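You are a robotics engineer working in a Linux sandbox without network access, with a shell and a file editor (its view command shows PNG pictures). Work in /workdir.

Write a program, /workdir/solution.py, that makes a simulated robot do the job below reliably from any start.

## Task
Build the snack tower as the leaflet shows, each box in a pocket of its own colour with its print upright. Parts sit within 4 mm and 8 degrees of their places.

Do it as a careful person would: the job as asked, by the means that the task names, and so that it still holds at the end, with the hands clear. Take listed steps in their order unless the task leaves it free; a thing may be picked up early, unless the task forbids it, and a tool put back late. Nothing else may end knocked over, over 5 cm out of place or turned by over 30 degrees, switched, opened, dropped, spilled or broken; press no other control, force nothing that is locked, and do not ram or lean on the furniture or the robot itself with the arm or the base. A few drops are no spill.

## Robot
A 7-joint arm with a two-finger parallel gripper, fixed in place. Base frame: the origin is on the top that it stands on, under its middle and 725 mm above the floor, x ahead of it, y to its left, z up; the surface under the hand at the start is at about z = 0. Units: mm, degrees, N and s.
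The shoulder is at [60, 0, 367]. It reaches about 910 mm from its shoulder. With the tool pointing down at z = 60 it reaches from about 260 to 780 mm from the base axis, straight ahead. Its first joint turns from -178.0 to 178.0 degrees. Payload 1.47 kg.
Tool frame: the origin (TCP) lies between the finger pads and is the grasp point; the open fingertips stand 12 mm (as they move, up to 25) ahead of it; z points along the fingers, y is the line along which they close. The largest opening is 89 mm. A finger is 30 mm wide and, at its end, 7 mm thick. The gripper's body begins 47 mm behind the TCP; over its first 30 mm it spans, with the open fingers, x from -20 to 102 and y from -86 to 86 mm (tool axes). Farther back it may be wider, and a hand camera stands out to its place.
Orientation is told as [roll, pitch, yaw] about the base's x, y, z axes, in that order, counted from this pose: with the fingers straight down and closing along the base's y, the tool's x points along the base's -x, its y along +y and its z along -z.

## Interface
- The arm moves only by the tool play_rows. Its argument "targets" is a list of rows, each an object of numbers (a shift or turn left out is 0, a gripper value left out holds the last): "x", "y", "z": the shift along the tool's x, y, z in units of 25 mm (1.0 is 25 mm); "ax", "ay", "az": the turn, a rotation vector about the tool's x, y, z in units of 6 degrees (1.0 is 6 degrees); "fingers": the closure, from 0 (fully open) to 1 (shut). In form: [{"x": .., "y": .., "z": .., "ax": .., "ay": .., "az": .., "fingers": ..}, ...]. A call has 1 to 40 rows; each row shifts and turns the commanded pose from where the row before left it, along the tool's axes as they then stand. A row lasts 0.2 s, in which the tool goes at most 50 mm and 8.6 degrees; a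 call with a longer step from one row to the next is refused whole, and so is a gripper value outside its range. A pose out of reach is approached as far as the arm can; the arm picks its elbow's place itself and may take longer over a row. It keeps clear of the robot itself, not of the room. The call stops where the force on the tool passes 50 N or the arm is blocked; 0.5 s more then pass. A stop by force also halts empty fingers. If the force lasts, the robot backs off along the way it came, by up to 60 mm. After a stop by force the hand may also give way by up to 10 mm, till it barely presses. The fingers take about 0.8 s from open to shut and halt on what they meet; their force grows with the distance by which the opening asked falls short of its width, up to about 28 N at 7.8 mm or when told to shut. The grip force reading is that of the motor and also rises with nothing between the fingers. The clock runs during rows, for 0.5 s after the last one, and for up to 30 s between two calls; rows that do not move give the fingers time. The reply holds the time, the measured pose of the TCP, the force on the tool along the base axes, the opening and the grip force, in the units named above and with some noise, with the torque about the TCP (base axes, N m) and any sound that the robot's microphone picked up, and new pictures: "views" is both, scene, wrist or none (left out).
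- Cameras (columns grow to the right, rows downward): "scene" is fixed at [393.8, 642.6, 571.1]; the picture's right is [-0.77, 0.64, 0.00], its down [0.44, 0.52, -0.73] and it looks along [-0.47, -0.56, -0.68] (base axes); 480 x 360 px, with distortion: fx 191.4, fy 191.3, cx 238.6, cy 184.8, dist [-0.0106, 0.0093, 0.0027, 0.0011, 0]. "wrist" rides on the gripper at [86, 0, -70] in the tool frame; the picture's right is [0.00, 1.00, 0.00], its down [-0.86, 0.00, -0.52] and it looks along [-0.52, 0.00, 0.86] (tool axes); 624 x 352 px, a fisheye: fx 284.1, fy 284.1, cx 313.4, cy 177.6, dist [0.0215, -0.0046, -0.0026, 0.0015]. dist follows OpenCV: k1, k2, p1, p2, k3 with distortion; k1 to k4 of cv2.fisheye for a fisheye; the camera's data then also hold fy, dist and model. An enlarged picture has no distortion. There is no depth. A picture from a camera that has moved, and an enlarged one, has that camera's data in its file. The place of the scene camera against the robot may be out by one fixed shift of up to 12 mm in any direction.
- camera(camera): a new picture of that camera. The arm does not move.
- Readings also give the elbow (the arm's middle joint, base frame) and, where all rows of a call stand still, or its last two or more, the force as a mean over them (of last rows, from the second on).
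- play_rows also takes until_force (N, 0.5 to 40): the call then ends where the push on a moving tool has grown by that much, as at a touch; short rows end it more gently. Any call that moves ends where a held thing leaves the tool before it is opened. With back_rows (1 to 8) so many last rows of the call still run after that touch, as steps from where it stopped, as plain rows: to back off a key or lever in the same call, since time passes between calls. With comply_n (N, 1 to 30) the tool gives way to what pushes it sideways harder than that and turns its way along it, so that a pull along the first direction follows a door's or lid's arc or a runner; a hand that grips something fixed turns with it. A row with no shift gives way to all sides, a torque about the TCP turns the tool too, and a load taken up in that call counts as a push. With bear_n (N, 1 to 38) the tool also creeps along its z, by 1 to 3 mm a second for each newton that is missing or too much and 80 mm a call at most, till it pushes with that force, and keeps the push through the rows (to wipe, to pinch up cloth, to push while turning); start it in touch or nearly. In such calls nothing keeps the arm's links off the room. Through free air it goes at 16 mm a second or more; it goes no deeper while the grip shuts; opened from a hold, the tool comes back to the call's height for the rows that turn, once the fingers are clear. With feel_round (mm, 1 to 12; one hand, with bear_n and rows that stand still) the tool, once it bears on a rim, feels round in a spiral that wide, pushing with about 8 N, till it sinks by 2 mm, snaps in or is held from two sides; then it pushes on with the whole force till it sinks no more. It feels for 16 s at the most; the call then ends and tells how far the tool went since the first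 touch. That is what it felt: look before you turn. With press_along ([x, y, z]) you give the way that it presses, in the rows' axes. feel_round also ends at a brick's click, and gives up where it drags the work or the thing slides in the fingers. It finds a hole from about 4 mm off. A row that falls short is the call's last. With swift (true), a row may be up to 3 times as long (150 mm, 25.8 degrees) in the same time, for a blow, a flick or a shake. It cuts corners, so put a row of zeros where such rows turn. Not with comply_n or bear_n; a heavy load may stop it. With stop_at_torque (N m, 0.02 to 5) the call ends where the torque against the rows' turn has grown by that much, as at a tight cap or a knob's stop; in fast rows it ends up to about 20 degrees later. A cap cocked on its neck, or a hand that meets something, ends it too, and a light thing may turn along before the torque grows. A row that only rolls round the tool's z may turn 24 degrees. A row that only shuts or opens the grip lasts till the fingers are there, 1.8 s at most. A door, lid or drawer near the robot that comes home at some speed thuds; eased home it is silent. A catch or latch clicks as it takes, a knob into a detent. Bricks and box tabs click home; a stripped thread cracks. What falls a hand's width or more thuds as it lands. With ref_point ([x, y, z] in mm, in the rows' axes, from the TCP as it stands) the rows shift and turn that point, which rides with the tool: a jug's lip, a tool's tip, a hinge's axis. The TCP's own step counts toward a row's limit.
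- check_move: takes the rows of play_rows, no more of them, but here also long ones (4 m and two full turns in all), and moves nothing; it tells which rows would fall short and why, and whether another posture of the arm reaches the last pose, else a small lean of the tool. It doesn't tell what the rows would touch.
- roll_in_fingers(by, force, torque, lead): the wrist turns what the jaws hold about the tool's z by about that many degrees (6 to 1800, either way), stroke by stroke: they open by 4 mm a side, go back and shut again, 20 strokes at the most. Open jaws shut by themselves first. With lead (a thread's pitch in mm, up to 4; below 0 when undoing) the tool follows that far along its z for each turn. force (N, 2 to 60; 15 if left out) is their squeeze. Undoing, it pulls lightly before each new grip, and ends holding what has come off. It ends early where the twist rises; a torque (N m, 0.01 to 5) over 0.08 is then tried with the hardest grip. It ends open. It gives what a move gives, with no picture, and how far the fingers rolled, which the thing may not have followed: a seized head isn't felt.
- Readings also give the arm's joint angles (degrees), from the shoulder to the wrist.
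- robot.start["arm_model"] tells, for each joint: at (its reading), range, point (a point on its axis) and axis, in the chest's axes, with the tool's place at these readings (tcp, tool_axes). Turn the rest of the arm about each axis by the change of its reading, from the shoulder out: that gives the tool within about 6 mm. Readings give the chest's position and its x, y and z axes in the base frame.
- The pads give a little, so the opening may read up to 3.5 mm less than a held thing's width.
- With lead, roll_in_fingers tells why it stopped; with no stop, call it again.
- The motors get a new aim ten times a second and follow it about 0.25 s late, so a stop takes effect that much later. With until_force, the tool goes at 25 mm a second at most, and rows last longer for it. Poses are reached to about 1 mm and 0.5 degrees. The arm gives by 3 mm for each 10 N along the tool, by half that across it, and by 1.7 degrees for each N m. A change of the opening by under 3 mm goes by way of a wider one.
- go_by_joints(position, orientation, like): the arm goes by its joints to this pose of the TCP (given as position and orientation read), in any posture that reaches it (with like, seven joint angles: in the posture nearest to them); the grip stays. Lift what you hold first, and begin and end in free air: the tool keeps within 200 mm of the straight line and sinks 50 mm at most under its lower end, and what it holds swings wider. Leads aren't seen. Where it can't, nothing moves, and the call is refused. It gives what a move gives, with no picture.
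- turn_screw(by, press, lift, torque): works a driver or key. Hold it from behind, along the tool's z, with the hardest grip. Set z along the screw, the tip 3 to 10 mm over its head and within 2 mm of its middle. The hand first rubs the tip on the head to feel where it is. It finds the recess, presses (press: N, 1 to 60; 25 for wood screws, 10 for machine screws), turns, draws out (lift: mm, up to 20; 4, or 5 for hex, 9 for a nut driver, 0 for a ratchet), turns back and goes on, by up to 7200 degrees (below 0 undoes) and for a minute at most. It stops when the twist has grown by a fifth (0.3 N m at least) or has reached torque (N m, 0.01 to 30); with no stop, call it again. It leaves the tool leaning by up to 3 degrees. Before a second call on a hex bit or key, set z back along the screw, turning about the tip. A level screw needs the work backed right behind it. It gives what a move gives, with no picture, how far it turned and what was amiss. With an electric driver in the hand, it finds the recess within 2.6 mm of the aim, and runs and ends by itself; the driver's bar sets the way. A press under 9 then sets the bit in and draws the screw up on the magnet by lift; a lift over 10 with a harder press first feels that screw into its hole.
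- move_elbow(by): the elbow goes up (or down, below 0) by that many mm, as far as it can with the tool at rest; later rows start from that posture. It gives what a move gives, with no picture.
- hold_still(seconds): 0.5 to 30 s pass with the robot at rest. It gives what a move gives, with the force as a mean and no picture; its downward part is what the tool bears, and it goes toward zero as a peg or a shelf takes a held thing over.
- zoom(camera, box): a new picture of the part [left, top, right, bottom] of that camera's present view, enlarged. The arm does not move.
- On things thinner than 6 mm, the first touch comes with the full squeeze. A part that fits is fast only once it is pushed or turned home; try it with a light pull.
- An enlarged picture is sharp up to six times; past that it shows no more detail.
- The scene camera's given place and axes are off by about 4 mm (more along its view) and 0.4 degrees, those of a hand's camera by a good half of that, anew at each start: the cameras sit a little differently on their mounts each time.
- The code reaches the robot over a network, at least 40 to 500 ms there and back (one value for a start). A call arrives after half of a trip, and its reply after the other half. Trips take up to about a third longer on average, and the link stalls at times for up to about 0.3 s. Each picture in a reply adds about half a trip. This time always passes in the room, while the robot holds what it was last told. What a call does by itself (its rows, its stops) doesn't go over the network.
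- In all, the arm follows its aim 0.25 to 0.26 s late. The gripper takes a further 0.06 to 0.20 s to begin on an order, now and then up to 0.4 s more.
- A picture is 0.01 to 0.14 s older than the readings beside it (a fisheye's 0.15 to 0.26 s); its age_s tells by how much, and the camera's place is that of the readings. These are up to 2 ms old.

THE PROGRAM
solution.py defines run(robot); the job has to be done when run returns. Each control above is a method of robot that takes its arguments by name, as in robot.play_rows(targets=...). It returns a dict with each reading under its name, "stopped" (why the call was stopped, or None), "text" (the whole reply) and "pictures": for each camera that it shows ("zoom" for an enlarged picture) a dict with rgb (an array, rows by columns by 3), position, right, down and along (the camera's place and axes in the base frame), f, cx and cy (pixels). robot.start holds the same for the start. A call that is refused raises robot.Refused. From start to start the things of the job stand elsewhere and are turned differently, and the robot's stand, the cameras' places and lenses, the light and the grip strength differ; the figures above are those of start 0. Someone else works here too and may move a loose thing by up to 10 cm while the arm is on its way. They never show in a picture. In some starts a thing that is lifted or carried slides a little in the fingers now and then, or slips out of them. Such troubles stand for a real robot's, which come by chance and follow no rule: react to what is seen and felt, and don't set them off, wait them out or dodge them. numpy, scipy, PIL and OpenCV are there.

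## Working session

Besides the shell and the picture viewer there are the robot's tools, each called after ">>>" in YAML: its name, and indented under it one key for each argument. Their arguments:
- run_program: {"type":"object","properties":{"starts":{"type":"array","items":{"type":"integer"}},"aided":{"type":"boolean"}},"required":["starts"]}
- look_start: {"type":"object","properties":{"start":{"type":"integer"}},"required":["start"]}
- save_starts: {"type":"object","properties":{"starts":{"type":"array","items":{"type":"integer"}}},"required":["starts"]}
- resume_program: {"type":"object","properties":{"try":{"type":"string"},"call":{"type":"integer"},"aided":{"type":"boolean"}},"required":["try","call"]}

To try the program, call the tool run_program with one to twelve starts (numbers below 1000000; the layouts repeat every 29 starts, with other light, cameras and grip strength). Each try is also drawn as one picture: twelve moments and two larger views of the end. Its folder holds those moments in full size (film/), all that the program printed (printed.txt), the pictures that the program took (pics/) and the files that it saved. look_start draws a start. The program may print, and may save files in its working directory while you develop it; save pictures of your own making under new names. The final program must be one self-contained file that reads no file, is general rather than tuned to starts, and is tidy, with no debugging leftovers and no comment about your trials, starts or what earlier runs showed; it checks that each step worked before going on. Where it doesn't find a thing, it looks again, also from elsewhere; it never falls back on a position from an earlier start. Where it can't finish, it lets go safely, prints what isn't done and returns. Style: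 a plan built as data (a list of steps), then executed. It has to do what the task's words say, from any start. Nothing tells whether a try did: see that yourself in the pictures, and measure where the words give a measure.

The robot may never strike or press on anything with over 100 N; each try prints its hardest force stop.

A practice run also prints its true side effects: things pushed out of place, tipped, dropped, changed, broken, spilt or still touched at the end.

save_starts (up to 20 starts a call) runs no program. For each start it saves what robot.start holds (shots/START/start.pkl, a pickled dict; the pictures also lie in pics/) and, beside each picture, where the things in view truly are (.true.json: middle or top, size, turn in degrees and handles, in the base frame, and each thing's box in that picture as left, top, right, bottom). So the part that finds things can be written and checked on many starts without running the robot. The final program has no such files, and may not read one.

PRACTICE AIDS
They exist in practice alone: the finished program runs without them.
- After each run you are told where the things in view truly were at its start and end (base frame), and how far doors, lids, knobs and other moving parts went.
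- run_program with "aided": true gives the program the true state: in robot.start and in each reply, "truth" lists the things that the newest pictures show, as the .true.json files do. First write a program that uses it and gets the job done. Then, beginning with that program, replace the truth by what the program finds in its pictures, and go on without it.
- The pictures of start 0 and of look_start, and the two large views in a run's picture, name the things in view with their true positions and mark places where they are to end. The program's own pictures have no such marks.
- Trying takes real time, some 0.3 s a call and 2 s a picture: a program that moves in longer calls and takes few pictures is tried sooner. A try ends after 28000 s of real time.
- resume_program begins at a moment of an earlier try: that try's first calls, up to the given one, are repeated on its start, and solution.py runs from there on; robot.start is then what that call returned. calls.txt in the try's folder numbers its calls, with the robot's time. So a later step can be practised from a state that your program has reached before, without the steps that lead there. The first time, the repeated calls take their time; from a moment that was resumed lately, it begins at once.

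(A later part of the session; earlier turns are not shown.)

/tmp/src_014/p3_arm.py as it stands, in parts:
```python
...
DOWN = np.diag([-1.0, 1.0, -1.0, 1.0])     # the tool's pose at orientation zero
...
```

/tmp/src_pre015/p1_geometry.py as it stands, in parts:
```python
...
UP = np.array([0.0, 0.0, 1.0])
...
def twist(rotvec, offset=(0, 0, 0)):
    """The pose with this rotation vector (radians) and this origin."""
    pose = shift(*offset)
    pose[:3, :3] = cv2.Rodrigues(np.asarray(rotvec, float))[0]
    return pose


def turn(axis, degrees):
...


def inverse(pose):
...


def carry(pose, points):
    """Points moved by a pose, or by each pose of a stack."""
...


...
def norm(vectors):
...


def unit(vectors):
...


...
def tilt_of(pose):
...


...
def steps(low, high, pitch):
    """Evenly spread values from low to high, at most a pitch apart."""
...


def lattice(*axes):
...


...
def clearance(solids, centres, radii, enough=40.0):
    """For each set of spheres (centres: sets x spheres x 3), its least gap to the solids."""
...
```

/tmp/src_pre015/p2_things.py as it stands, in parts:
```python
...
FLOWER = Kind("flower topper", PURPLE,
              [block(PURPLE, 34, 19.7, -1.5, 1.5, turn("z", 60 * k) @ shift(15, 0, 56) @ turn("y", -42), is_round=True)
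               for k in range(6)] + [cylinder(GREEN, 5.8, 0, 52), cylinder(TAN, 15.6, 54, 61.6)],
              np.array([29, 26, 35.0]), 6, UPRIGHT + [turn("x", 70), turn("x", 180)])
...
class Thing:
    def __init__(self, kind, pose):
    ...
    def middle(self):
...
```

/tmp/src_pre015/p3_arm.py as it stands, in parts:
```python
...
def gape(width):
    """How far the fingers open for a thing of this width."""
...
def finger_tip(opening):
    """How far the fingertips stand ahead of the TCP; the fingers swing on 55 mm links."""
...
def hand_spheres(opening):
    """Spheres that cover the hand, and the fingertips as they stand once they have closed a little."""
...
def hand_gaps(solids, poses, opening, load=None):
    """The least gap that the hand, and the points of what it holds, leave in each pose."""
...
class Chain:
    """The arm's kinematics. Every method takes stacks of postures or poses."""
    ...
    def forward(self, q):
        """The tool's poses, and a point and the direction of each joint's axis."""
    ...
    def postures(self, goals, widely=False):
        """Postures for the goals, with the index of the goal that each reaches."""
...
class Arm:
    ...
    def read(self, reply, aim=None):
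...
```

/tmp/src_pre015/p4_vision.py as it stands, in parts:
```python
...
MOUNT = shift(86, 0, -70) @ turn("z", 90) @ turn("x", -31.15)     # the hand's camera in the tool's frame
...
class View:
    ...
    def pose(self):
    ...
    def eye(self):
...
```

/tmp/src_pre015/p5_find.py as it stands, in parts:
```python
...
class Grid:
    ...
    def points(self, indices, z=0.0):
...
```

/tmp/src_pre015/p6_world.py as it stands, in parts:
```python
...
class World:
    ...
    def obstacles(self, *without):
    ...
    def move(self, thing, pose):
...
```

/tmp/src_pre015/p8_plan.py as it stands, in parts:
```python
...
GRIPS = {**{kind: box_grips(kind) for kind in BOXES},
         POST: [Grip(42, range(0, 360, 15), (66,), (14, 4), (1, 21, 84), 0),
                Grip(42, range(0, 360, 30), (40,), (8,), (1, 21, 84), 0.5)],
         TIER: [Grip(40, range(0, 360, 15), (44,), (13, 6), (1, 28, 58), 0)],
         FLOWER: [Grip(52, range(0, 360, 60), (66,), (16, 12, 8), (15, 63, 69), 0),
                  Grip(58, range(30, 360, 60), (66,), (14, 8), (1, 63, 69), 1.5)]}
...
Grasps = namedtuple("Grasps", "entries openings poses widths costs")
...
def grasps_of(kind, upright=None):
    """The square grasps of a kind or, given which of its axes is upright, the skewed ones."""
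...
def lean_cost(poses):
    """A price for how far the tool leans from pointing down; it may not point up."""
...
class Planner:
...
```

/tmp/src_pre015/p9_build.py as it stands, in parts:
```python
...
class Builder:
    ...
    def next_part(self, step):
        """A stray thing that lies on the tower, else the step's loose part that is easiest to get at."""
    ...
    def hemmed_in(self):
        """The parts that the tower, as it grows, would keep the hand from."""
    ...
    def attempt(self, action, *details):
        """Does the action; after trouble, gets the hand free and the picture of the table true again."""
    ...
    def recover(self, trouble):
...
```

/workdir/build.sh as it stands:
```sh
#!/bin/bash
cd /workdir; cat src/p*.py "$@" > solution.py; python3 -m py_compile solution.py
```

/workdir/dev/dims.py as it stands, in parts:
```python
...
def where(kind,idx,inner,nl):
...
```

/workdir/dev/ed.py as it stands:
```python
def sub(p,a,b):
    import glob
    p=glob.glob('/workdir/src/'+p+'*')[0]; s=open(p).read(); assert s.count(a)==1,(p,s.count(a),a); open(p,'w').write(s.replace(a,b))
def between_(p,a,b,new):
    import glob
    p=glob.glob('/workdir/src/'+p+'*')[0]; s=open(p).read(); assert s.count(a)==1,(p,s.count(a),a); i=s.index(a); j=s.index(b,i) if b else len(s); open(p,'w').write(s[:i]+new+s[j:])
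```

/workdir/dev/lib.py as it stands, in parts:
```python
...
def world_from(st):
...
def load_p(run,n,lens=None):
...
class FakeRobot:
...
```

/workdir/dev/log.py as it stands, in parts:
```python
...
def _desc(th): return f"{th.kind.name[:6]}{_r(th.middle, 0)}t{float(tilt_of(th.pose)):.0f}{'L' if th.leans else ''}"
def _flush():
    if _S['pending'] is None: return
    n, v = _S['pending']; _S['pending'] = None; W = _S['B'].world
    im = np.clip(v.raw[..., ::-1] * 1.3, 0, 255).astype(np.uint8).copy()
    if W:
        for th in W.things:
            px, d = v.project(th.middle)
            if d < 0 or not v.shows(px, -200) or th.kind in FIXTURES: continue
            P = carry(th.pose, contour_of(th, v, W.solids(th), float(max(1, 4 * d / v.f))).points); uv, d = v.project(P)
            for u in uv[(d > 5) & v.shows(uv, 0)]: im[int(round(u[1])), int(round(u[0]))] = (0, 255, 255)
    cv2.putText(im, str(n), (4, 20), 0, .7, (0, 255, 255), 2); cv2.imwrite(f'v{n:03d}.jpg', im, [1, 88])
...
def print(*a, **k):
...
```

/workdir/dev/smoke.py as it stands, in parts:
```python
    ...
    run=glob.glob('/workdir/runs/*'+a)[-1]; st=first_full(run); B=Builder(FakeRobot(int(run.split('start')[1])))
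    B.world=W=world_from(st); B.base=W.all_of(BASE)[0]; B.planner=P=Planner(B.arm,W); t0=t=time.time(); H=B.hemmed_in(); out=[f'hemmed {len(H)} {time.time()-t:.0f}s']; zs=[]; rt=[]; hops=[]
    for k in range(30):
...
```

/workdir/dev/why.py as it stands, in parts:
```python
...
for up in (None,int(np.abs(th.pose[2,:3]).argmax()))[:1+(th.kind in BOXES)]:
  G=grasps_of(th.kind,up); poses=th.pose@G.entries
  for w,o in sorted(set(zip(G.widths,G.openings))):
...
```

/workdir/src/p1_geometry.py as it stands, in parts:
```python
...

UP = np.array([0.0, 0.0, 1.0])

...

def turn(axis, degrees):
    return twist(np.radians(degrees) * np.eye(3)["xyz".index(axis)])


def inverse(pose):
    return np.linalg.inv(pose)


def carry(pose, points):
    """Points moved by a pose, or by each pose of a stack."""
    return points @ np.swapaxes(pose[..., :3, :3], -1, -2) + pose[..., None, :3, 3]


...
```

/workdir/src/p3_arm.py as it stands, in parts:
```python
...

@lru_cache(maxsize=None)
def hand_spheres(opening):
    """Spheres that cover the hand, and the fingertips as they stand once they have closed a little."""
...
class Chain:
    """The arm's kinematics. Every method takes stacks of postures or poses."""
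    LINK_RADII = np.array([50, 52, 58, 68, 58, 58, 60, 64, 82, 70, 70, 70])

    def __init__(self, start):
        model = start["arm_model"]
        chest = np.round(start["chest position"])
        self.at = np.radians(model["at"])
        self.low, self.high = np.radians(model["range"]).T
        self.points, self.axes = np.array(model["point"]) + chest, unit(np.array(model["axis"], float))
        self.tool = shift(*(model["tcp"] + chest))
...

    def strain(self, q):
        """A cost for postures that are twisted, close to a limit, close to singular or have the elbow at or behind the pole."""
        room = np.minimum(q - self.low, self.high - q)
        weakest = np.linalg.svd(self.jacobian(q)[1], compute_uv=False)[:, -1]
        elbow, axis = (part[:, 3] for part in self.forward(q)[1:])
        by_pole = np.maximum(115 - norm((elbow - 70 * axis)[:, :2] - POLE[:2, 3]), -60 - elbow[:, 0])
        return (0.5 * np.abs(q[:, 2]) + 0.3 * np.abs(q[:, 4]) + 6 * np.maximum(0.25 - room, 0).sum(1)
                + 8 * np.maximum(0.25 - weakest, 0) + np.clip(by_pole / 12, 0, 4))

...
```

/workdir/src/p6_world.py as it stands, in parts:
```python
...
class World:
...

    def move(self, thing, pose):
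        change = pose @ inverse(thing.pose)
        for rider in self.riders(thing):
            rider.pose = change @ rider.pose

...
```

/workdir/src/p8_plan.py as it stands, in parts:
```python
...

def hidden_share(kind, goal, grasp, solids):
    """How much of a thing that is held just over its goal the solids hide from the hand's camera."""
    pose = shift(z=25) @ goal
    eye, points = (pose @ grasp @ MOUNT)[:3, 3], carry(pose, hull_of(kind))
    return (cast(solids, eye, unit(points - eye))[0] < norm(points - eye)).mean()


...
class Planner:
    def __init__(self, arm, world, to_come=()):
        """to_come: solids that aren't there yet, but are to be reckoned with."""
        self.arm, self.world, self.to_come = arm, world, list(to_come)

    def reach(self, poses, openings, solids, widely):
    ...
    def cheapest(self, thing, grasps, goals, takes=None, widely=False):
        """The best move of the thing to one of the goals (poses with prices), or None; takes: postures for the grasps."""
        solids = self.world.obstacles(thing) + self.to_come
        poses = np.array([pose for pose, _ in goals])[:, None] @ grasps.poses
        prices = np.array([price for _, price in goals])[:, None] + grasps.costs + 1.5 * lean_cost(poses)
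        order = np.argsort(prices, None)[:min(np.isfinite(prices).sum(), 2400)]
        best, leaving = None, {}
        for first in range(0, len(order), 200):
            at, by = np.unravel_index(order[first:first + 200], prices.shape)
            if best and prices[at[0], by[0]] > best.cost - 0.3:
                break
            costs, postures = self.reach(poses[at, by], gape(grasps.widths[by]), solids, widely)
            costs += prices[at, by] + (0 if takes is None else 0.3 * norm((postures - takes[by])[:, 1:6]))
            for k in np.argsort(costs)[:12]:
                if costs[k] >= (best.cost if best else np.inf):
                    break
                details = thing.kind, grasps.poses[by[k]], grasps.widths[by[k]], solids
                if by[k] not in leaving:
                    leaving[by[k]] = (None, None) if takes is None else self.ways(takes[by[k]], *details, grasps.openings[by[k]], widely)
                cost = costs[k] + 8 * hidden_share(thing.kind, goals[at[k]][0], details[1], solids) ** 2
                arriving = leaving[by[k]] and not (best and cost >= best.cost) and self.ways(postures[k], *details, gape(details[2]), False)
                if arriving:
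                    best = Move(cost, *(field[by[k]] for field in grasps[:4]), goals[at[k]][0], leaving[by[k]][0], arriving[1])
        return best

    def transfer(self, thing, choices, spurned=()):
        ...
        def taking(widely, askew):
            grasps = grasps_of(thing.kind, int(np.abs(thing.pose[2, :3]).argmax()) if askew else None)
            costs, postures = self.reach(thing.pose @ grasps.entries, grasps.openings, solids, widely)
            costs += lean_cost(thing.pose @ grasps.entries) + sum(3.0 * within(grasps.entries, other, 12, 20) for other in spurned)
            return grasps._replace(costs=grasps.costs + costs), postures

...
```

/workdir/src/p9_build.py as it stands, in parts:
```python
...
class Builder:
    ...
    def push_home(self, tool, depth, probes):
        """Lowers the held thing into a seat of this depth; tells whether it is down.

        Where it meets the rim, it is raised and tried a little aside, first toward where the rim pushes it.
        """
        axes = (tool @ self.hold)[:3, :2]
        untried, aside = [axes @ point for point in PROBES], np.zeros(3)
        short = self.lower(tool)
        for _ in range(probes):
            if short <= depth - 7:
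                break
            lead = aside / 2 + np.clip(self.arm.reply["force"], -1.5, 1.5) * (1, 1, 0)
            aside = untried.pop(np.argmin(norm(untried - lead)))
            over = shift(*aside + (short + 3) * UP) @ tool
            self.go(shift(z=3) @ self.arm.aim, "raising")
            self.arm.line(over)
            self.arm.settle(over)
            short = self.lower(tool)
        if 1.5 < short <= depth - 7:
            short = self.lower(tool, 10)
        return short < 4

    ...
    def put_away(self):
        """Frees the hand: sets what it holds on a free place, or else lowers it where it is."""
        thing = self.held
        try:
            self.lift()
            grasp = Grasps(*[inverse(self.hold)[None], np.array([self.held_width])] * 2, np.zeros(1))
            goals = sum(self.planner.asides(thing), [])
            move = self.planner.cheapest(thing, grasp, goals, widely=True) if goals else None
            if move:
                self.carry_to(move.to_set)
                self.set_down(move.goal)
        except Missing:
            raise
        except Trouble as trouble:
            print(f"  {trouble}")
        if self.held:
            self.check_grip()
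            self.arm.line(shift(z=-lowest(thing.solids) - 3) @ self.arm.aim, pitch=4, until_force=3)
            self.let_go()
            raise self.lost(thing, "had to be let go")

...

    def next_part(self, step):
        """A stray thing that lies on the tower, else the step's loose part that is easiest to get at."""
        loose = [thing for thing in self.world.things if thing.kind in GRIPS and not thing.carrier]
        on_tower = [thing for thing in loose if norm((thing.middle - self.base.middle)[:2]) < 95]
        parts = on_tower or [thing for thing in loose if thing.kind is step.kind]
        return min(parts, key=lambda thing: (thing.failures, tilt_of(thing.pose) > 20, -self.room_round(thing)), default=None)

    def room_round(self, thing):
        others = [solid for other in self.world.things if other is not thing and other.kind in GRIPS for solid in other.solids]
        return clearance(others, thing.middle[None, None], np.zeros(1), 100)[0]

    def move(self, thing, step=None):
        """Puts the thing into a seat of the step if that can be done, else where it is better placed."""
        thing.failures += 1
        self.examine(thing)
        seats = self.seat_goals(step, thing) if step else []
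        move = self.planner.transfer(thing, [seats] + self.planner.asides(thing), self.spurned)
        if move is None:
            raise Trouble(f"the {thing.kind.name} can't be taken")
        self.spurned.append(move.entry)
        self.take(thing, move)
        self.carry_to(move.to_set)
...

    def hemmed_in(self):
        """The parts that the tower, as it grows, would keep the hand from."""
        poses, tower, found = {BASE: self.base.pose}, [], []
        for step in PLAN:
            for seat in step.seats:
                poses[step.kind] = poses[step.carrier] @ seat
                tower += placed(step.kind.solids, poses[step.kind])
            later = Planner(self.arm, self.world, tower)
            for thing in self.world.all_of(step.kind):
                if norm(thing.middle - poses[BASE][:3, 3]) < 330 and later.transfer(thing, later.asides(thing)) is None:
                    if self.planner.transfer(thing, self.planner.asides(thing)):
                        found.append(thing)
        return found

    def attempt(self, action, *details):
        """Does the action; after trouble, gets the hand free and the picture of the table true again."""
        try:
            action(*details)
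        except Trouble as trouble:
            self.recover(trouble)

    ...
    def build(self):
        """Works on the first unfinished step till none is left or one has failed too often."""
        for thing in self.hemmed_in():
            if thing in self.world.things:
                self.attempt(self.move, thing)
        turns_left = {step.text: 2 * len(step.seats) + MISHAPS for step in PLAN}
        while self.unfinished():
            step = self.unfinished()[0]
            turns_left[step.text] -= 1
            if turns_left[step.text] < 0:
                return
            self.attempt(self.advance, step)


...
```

```bash
cd /workdir; cat > /tmp/e.py <<'E'
exec(open('/workdir/dev/ed.py').read())
sub('p1','''def turn(axis, degrees):
    return twist(np.radians(degrees) * np.eye(3)["xyz".index(axis)])
''','''def turn(axis, degrees):
    return twist(np.radians(degrees) * np.eye(3)["xyz".index(axis)])


def screws(axis, degrees=0.0, mm=0.0):
    """A stack of poses that turn about an axis and shift along it."""
    degrees, mm = np.broadcast_arrays(degrees, mm)
    poses = np.tile(np.eye(4), (len(mm), 1, 1))
    poses[:, :3, :3] = Rotation.from_rotvec(np.radians(degrees)[:, None] * axis).as_matrix()
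    poses[:, :3, 3] = mm[:, None] * axis
    return poses
''')
sub('p1','UP = np.array([0.0, 0.0, 1.0])','AHEAD, LEFT, UP = np.eye(3)')
between_('p8','@lru_cache(maxsize=None)\ndef grasps_of','def hidden_share','''def grasps_from(kind, grip, rows, opening, upright=UP):
    """Grasps by rows of yaw, tilt, height and depth and, for the way in, skew, spin about the upright and shift aside."""
    yaw, tilt, height, depth, skew, spin, aside = rows.T
    tip = finger_tip(grip.width)
    poses = screws(UP, yaw, height) @ screws(LEFT, tilt) @ DOWN @ screws(UP, mm=depth - tip)
    band = lattice(steps(-grip.band[0], grip.band[0], 2), steps(*grip.band[1:], 2))
    across = np.cross(poses[:, :3, 1], UP)
    touched = (band[:, :1] * across[:, None] + band[:, 1:] * UP - poses[:, None, :3, 3]) @ poses[:, :3, :3]
    touching = (np.abs(touched[..., 0]) < 15) & (touched[..., 2] < tip) & (touched[..., 2] > tip - 38)
    share = touching.sum(1) / (min(grip.band[0] + 1, 15) * min((grip.band[2] - grip.band[1]) / 2 + 1, 19))
    poses = grip.frame @ poses
    costs = grip.cost + 0.4 * (1 / np.clip(share, 0.01, 1) - 1) + np.abs(skew) / 4 + np.abs(spin) / 10 + np.abs(aside) / 4
    if kind is FLOWER:      # the camera should see the stem past the petals
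        aslant = np.degrees(np.arccos(unit((poses @ MOUNT)[:, :3, 3])[:, 2]))
        costs += 4 * np.clip((38 - aslant) / 16, 0, 1) ** 2
    pivots = poses @ screws(UP, mm=(touched[..., 2] * touching).sum(1) / np.maximum(touching.sum(1), 1))
    entries = pivots @ screws(AHEAD, skew) @ screws(LEFT, mm=aside) @ inverse(pivots) @ poses
    entries[:, :3, 3] -= pivots[:, :3, 3]
    entries = screws(upright, spin) @ entries
    entries[:, :3, 3] += pivots[:, :3, 3]
    centres, radii = hand_spheres(opening)
    fits = (share > 0.2) & (clearance(kind.solids, carry(entries, centres[radii > 1]), radii[radii > 1]) > 2.5)
    return Grasps(entries, np.full(len(rows), opening), poses, np.full(len(rows), grip.width), np.where(fits, costs, np.inf))


def gathered(sets):
    """The possible ones of several sets of grasps."""
    grasps = Grasps(*map(np.concatenate, zip(*sets)))
    return Grasps(*(field[np.isfinite(grasps.costs)] for field in grasps))


@lru_cache(maxsize=None)
def square_grasps(kind):
    return gathered(grasps_from(kind, grip, lattice(grip.yaws, range(-180, 180, 15), grip.heights, grip.depths, [0], [0], [0]), gape(grip.width))
                    for grip in GRIPS[kind])


def awkward_grasps(thing, solids, random, brood=16):
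    """Grasps of a box that come askew or off centre: for each way of coming, the one bred to leave the most room."""
    upright, sets = np.eye(3)[np.abs(thing.pose[2, :3]).argmax()], []
    for grip, wider in product(GRIPS[thing.kind], (0, 8)):
        opening = gape(grip.width + wider)
        low, high = np.array([(grip.band[1] - 5, -10, -grip.skew, -32, -6), (grip.band[2] + 5, 14, grip.skew, 32, 6)])
        rows = lattice(grip.yaws, np.arange(-180, 180, 12) + random.uniform(0, 12), grip.heights[:1], [0], [0], [0], [0])
        rows = rows[np.isfinite(lean_cost(thing.pose @ grasps_from(thing.kind, grip, rows, opening).entries))]
        for spread in 0.35 * 0.8 ** np.arange(9):
            young = np.repeat(rows[:, None], brood, 1)
            young[:, 1:, 2:] = np.clip(young[:, 1:, 2:] + random.normal(0, spread, (len(rows), brood - 1, 5)) * (high - low), low, high)
            grasps = grasps_from(thing.kind, grip, young.reshape(-1, 7), opening, upright)
            costs, possible = grasps.costs, np.isfinite(grasps.costs)
            costs[possible] += 1.5 * np.maximum(7 - hand_gaps(solids, thing.pose @ grasps.entries[possible], opening), 0)
            rows = young[np.arange(len(rows)), costs.reshape(-1, brood).argmin(1)]
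        sets.append(grasps_from(thing.kind, grip, rows, opening, upright))
    return gathered(sets)


''')
sub('p8',"grasps = grasps_of(thing.kind, int(np.abs(thing.pose[2, :3]).argmax()) if askew else None)","grasps = awkward_grasps(thing, solids, self.arm.random) if askew else square_grasps(thing.kind)")
E
python3 /tmp/e.py; sed -i 's/^for up in .*/for up in (None,1)[:1+(th.kind in BOXES)]:/; s/G=grasps_of(th.kind,up);/t=time.time(); G=awkward_grasps(th,S,B.arm.random) if up else square_grasps(th.kind); print(round(time.time()-t,1),"s");/' dev/why.py
cat > /tmp/t.py <<'E'
exec(open('/workdir/dev/lib.py').read())
for k in GRIPS:
    G=square_grasps(k); print(k.name,len(G.costs),np.percentile(G.costs,[0,25,50,75,100]))
E
export OMP_NUM_THREADS=1; python3 /tmp/t.py; python3 dev/why.py 014_start14:67 854 -163
```

```text
red wafer box 2240 [0.   0.25 1.11 2.33 4.05]
blue wafer box 2240 [0.   0.25 1.11 2.33 4.05]
green mint box 2356 [0.   0.27 1.11 1.69 4.  ]
centre post 1212 [0.   0.05 0.12 0.23 0.64]
upper tier 528 [0.   0.03 0.06 0.16 0.24]
flower topper 630 [0.   0.   1.5  2.84 5.5 ]
green mint box [ 854.09 -162.94   27.99] 0.002794208758347797 45.30407440944015
0.1 s
None w 18.0 32.0 n 520 hand 33 8.3 ik 0
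None w 36.0 50.0 n 480 hand 122 24.4 ik 0
None w 56.0 70.0 n 524 hand 0 -55.0
2.5 s
1 w 18.0 32.0 n 32 hand 19 9.5 ik 0
1 w 18.0 40.0 n 32 hand 18 8.8 ik 0
1 w 36.0 50.0 n 32 hand 14 19.1 ik 0
1 w 36.0 58.0 n 32 hand 14 25.3 ik 0
None 2.955397844314575
```

```bash
cd /workdir; cat > /tmp/t.py <<'E'
exec(open('/workdir/dev/lib.py').read())
c=Chain(FakeRobot(0).start); print(np.degrees(c.low),np.degrees(c.high))
q=np.zeros((200,7)); q[:,3]=np.linspace(c.low[3],c.high[3],200); pts=c.forward(q)[1]; d=norm(pts[:,5]-pts[:,1]); print(d.max(),np.degrees(q[d.argmax(),3]), d[::20]); print(carry(inverse(c.tool),c.points[5:6]))
run=glob.glob('/workdir/runs/*014_start14')[-1]; v=load_p(run,67); B=Builder(FakeRobot(14)); B.world=W=world_from(v.state); P=Planner(B.arm,W)
th=min([t for t in W.things if t.kind in GRIPS],key=lambda t:norm(t.middle[:2]-(854,-163))); S=W.obstacles(th)
r=np.random.default_rng(0); g=GRIPS[th.kind][0]
N=60000; rows=np.c_[r.choice([0,180],N),r.uniform(-90,90,N),r.uniform(30,62,N),r.uniform(-16,14,N),r.uniform(-14,14,N),r.uniform(-32,32,N),r.uniform(-6,6,N)]
for o in (32.,40.):
  out=[]
  for part in np.array_split(rows,20):
    G=grasps_from(th.kind,g,part,o); k=np.flatnonzero(np.isfinite(G.costs)); p=th.pose@G.entries[k]; gp=hand_gaps(S,p,o); k2=gp>2
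    if k2.any():
        q,w=B.arm.chain.postures(p[k2],False)
        for i in set(w): out.append(np.r_[part[k[k2][i]],G.costs[k[k2][i]],gp[k2][i]])
  print(o,len(out)); 
  if out: out=np.array(out); print(out[np.argsort(-out[:,-1])[:12]].round(1))
E
OMP_NUM_THREADS=1 python3 /tmp/t.py
```

```text
[-175. -116. -175.   -3. -175.  -95. -175.] [175. 118. 175. 181. 175. 178. 175.]
648.7847794248264 22.889447236180903 [632.37 647.43 645.79 627.48 592.99 543.24 479.58 403.74 317.92 224.89]
[[  50.97   56.33 -246.8 ]]
32.0 12
[[180.   41.   36.2 -11.6  -7.1   3.2   2.8   4.1   3.5]
 [180.   69.9  47.3  -4.7  -8.6   0.4   2.9   4.1   3.1]
 [  0.  -53.1  39.  -11.   -9.7 -21.9  -0.    6.1   2.8]
 [  0.  -50.3  37.6 -11.4 -11.9 -24.4  -0.1   6.9   2.7]
 [180.   63.8  48.4  -4.7  12.1 -23.7   2.3   7.4   2.6]
 [180.   74.3  39.7 -11.    6.  -13.6  -0.2   4.4   2.6]
 [  0.  -48.6  39.4  -9.5  13.9  11.4  -0.2   6.    2.5]
 [180.   40.1  36.7 -11.9  -8.   -0.9   3.    4.2   2.4]
 [180.   63.2  41.8  -7.6 -12.6   8.7  -0.9   5.4   2.4]
 [  0.  -50.2  30.  -12.9  13.9  10.3  -1.5   5.9   2.4]
 [180.   49.7  34.5 -11.1   4.8 -13.6   0.9   3.8   2.3]
 [180.   41.3  38.1  -8.4  -5.4  -2.4   3.3   3.4   2.2]]
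40.0 6
[[180.   62.1  37.4 -12.    9.8 -18.9   4.7   7.1   4.8]
 [180.   58.2  45.6  -7.   10.7 -19.7   5.8   7.7   4.7]
 [180.   49.7  31.4 -14.2  11.  -22.6   4.1   7.3   3.3]
 [180.   55.7  31.  -14.1  -0.8  -6.7   3.5   3.2   3.3]
 [180.   47.   40.2  -9.6  -4.3  -5.3   6.    4.6   2.7]
 [180.   57.5  39.7  -8.2 -12.1   8.3   3.6   5.9   2.5]]
```

```bash
cd /workdir; cat > /tmp/e.py <<'E'
exec(open('/workdir/dev/ed.py').read())
sub('p3','''    def strain(self, q):''','''    def stretch(self, poses):
        """How far from the shoulder the wrist has to be at least for each pose; it circles the tool's axis."""
        wrist, shoulder = carry(inverse(self.tool), self.points[5:6])[0], carry(inverse(poses), self.points[1:2])[:, 0]
        return np.hypot(shoulder[:, 2] - wrist[2], norm(shoulder[:, :2]) - norm(wrist[:2]))

    def strain(self, q):''')
sub('p3','''    LINK_RADII = np''','''    LONGEST = 648      # from the shoulder to the wrist
    LINK_RADII = np''')
sub('p8','def awkward_grasps(thing, solids, random, brood=16):','def awkward_grasps(thing, solids, chain, random, brood=20):')
sub('p8','(grip.band[1] - 5, -10, -grip.skew','(grip.band[1] - 5, -16, -grip.skew')
sub('p8','''            costs[possible] += 1.5 * np.maximum(7 - hand_gaps(solids, thing.pose @ grasps.entries[possible], opening), 0)
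''','''            entries = thing.pose @ grasps.entries[possible]
            costs[possible] += (1.5 * np.maximum(7 - hand_gaps(solids, entries, opening), 0)
                                + np.maximum(chain.stretch(entries) - chain.LONGEST + 8, 0))
''')
sub('p8','np.arange(9)','np.arange(12)')
sub('p8','0.35 * 0.8 **','0.35 * 0.83 **')
sub('p8','(share > 0.2)','(share > 0.12)')
sub('p8','awkward_grasps(thing, solids, self.arm.random)','awkward_grasps(thing, solids, self.arm.chain, self.arm.random)')
E
python3 /tmp/e.py; sed -i 's/awkward_grasps(th,S,B.arm.random)/awkward_grasps(th,S,B.arm.chain,B.arm.random)/' dev/why.py; OMP_NUM_THREADS=1 python3 dev/why.py 014_start14:67 854 -163
```

```text
green mint box [ 854.09 -162.94   27.99] 0.002794208758347797 45.30407440944015
0.1 s
None w 18.0 32.0 n 520 hand 33 8.3 ik 0
None w 36.0 50.0 n 520 hand 127 28.8 ik 0
None w 56.0 70.0 n 556 hand 0 -55.0
4.3 s
1 w 18.0 32.0 n 32 hand 6 6.8 ik 5 link 5 gap 6.8 ways 20
1 w 18.0 40.0 n 32 hand 5 7.0 ik 5 link 5 gap 7.0 ways 20
1 w 36.0 50.0 n 32 hand 14 7.6 ik 0
1 w 36.0 58.0 n 32 hand 14 8.9 ik 0
(np.float64(13.73614252342048), np.float64(18.0), np.float64(32.0), np.float64(8.0), array([ 0.64,  0.49, -0.59])) 4.913702964782715
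```

```bash
cd /workdir; cat > /tmp/e.py <<'E'
exec(open('/workdir/dev/ed.py').read())
sub('p8','''    return gathered(sets)

''','''    return gathered(grasps._replace(costs=grasps.costs + 1) for grasps in sets)

''')
between_('p9','    def hemmed_in(self):','    def attempt(self','')
sub('p9','''        for thing in self.hemmed_in():
            if thing in self.world.things:
                self.attempt(self.move, thing)
''','')
sub('p8','''    def __init__(self, arm, world, to_come=()):
        """to_come: solids that aren't there yet, but are to be reckoned with."""
        self.arm, self.world, self.to_come = arm, world, list(to_come)
''','''    def __init__(self, arm, world):
        self.arm, self.world = arm, world
''')
import glob
p=glob.glob('/workdir/src/p8*')[0]; s=open(p).read().replace(' + self.to_come',''); open(p,'w').write(s)
between_('p9','    def next_part(self, step):','    def move(self, thing','''    def next_part(self, step):
        """A stray thing that lies on the tower, else the step's loose part that is easiest to get at.

        If that part has failed more than once, a neighbour that may be in its way comes first.
        """
        loose = [thing for thing in self.world.things if thing.kind in GRIPS and not thing.carrier]

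        def neighbour(thing):
            gaps = [(clearance(other.solids, thing.middle[None, None], np.zeros(1), 100)[0], other) for other in loose if other is not thing]
            return min(gaps, key=lambda pair: pair[0], default=(100, None))

        on_tower = [thing for thing in loose if norm((thing.middle - self.base.middle)[:2]) < 95]
        parts = on_tower or [thing for thing in loose if thing.kind is step.kind]
        part = min(parts, key=lambda thing: (thing.failures, tilt_of(thing.pose) > 20, -neighbour(thing)[0]), default=None)
        if part and part.failures > 1:
            gap, other = neighbour(part)
            if gap < 80 and other.failures < part.failures - 1:
                return other
        return part

''')
sub('p9','return short < 4','return short < 6')
sub('p9','''        except Trouble as trouble:
            self.recover(trouble)''','''        except (Trouble, self.arm.robot.Refused) as trouble:
            self.recover(trouble)''')
E
python3 /tmp/e.py; sed -i "s/H=B.hemmed_in(); out=\[f'hemmed {len(H)} {time.time()-t:.0f}s'\]/H=[]; out=[]/" dev/smoke.py
export OMP_NUM_THREADS=1; (python3 dev/smoke.py 014_start14 014_start9 014_start27 014_start28 014_start5 012_start15 > /tmp/a.txt 2>&1 &  python3 dev/smoke.py 012_start8 012_start19 012_start17 012_start6 012_start3 012_start16 > /tmp/b.txt 2>&1; wait); cat /tmp/a.txt /tmp/b.txt; ls runs | tr '\n' ' ' | tail -c 900
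```

```text
start14 10s gre t0 c11 w18 56/56 SKEW 4s | gre t90 c8 w36 30/60
start9 17s cen t90 c11 w42 15/75 ASIDE | red t90 c13 w40 15/75 ASIDE 5s | gre t0 c8 w18 9/8 SKEW 5s | gre t90 c7 w36 15/75
start27 23s red t90 c6 w40 45/45 | red t90 c16 w40 0/0 ASIDE 6s | red t90 c11 w40 30/60 ASIDE 6s | gre t90 c9 w36 15/75 5s | flo t61 c5 w52 18/75
start28 26s gre t0 c7 w18 33/32 SKEW 13s | gre t90 c9 w36 58/32 SKEW 10s
start5 7s red t90 c7 w40 15/75 | red t90 c6 w40 30/60 | blu t0 c7 w40 15/15 ASIDE
Traceback (most recent call last):
  File "/workdir/dev/smoke.py", line 7, in <module>
    run=glob.glob('/workdir/runs/*'+a)[-1]; st=first_full(run); B=Builder(FakeRobot(int(run.split('start')[1])))
        ~~~~~~~~~~~~~~~~~~~~~~~~~~~~~~^^^^
IndexError: list index out of range
start8 6s 
start19 21s red t90 c8 w40 20/70 SKEW 6s | blu t90 c11 w40 15/75 ASIDE 5s | gre t0 c7 w36 45/45 SKEW 5s
start17 17s blu t90 c13 w18 3/87 ASIDE 11s
start6 13s blu t90 c11 w40 30/60 ASIDE 8s | gre t0 c6 w36 45/45
start3 18s red t90 c7 w40 45/45 | blu t90 c11 w40 15/75 ASIDE 6s | blu t90 c11 w40 15/75 ASIDE 6s
start16 19s red t90 c16 w40 0/0 ASIDE 7s | red t90 c7 w40 30/60 | red t90 c11 w40 30/60 ASIDE 5s
002_start1 004_start0 005_start0 006_start0 007_start0 007_start12 007_start15 007_start25 008_start0 008_start12 008_start20 009_start0 009_start12 010_start0 011_start0 011_start10 011_start11 011_start13 011_start15 011_start18 011_start25 011_start9 012_start1 012_start14 012_start16 012_start17 012_start19 012_start2 012_start3 012_start4 012_start5 012_start6 012_start7 012_start8 013_start0 014_start11 014_start14 014_start21 014_start22 014_start23 014_start24 014_start26 014_start27 014_start28 014_start5 014_start7 014_start9 
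```

```bash
cd /workdir; python3 - <<'E'
p='/workdir/dev/log.py'; s=open(p).read()
s=s.replace("            _flush()\n            try: out","            _flush()\n            if time.time() - _S['t0'] > 4500: raise RuntimeError('dev cutoff')\n            try: out")
open(p,'w').write(s)
E
./build.sh dev/log.py; rm -rf /tmp/src_015; cp -r src /tmp/src_015; for d in runs/014_start*; do tail -1 $d/log.txt; done
```

```text
[1441s v167] END real 3197 cpu 334
[738s v97] END real 2042 cpu 224
[1489s v142] END real 3322 cpu 257
[937s v103] END real 2214 cpu 175
[2347s v286] END real 4790 cpu 1279
[2539s v351] END real 5492 cpu 1585
[1038s v117] END real 2566 cpu 197
[1040s v123] END real 2545 cpu 216
[1064s v127] END real 2759 cpu 256
[898s v107] END real 2175 cpu 185
[942s v99] END real 2232 cpu 165
[1187s v124] END real 2896 cpu 207
```

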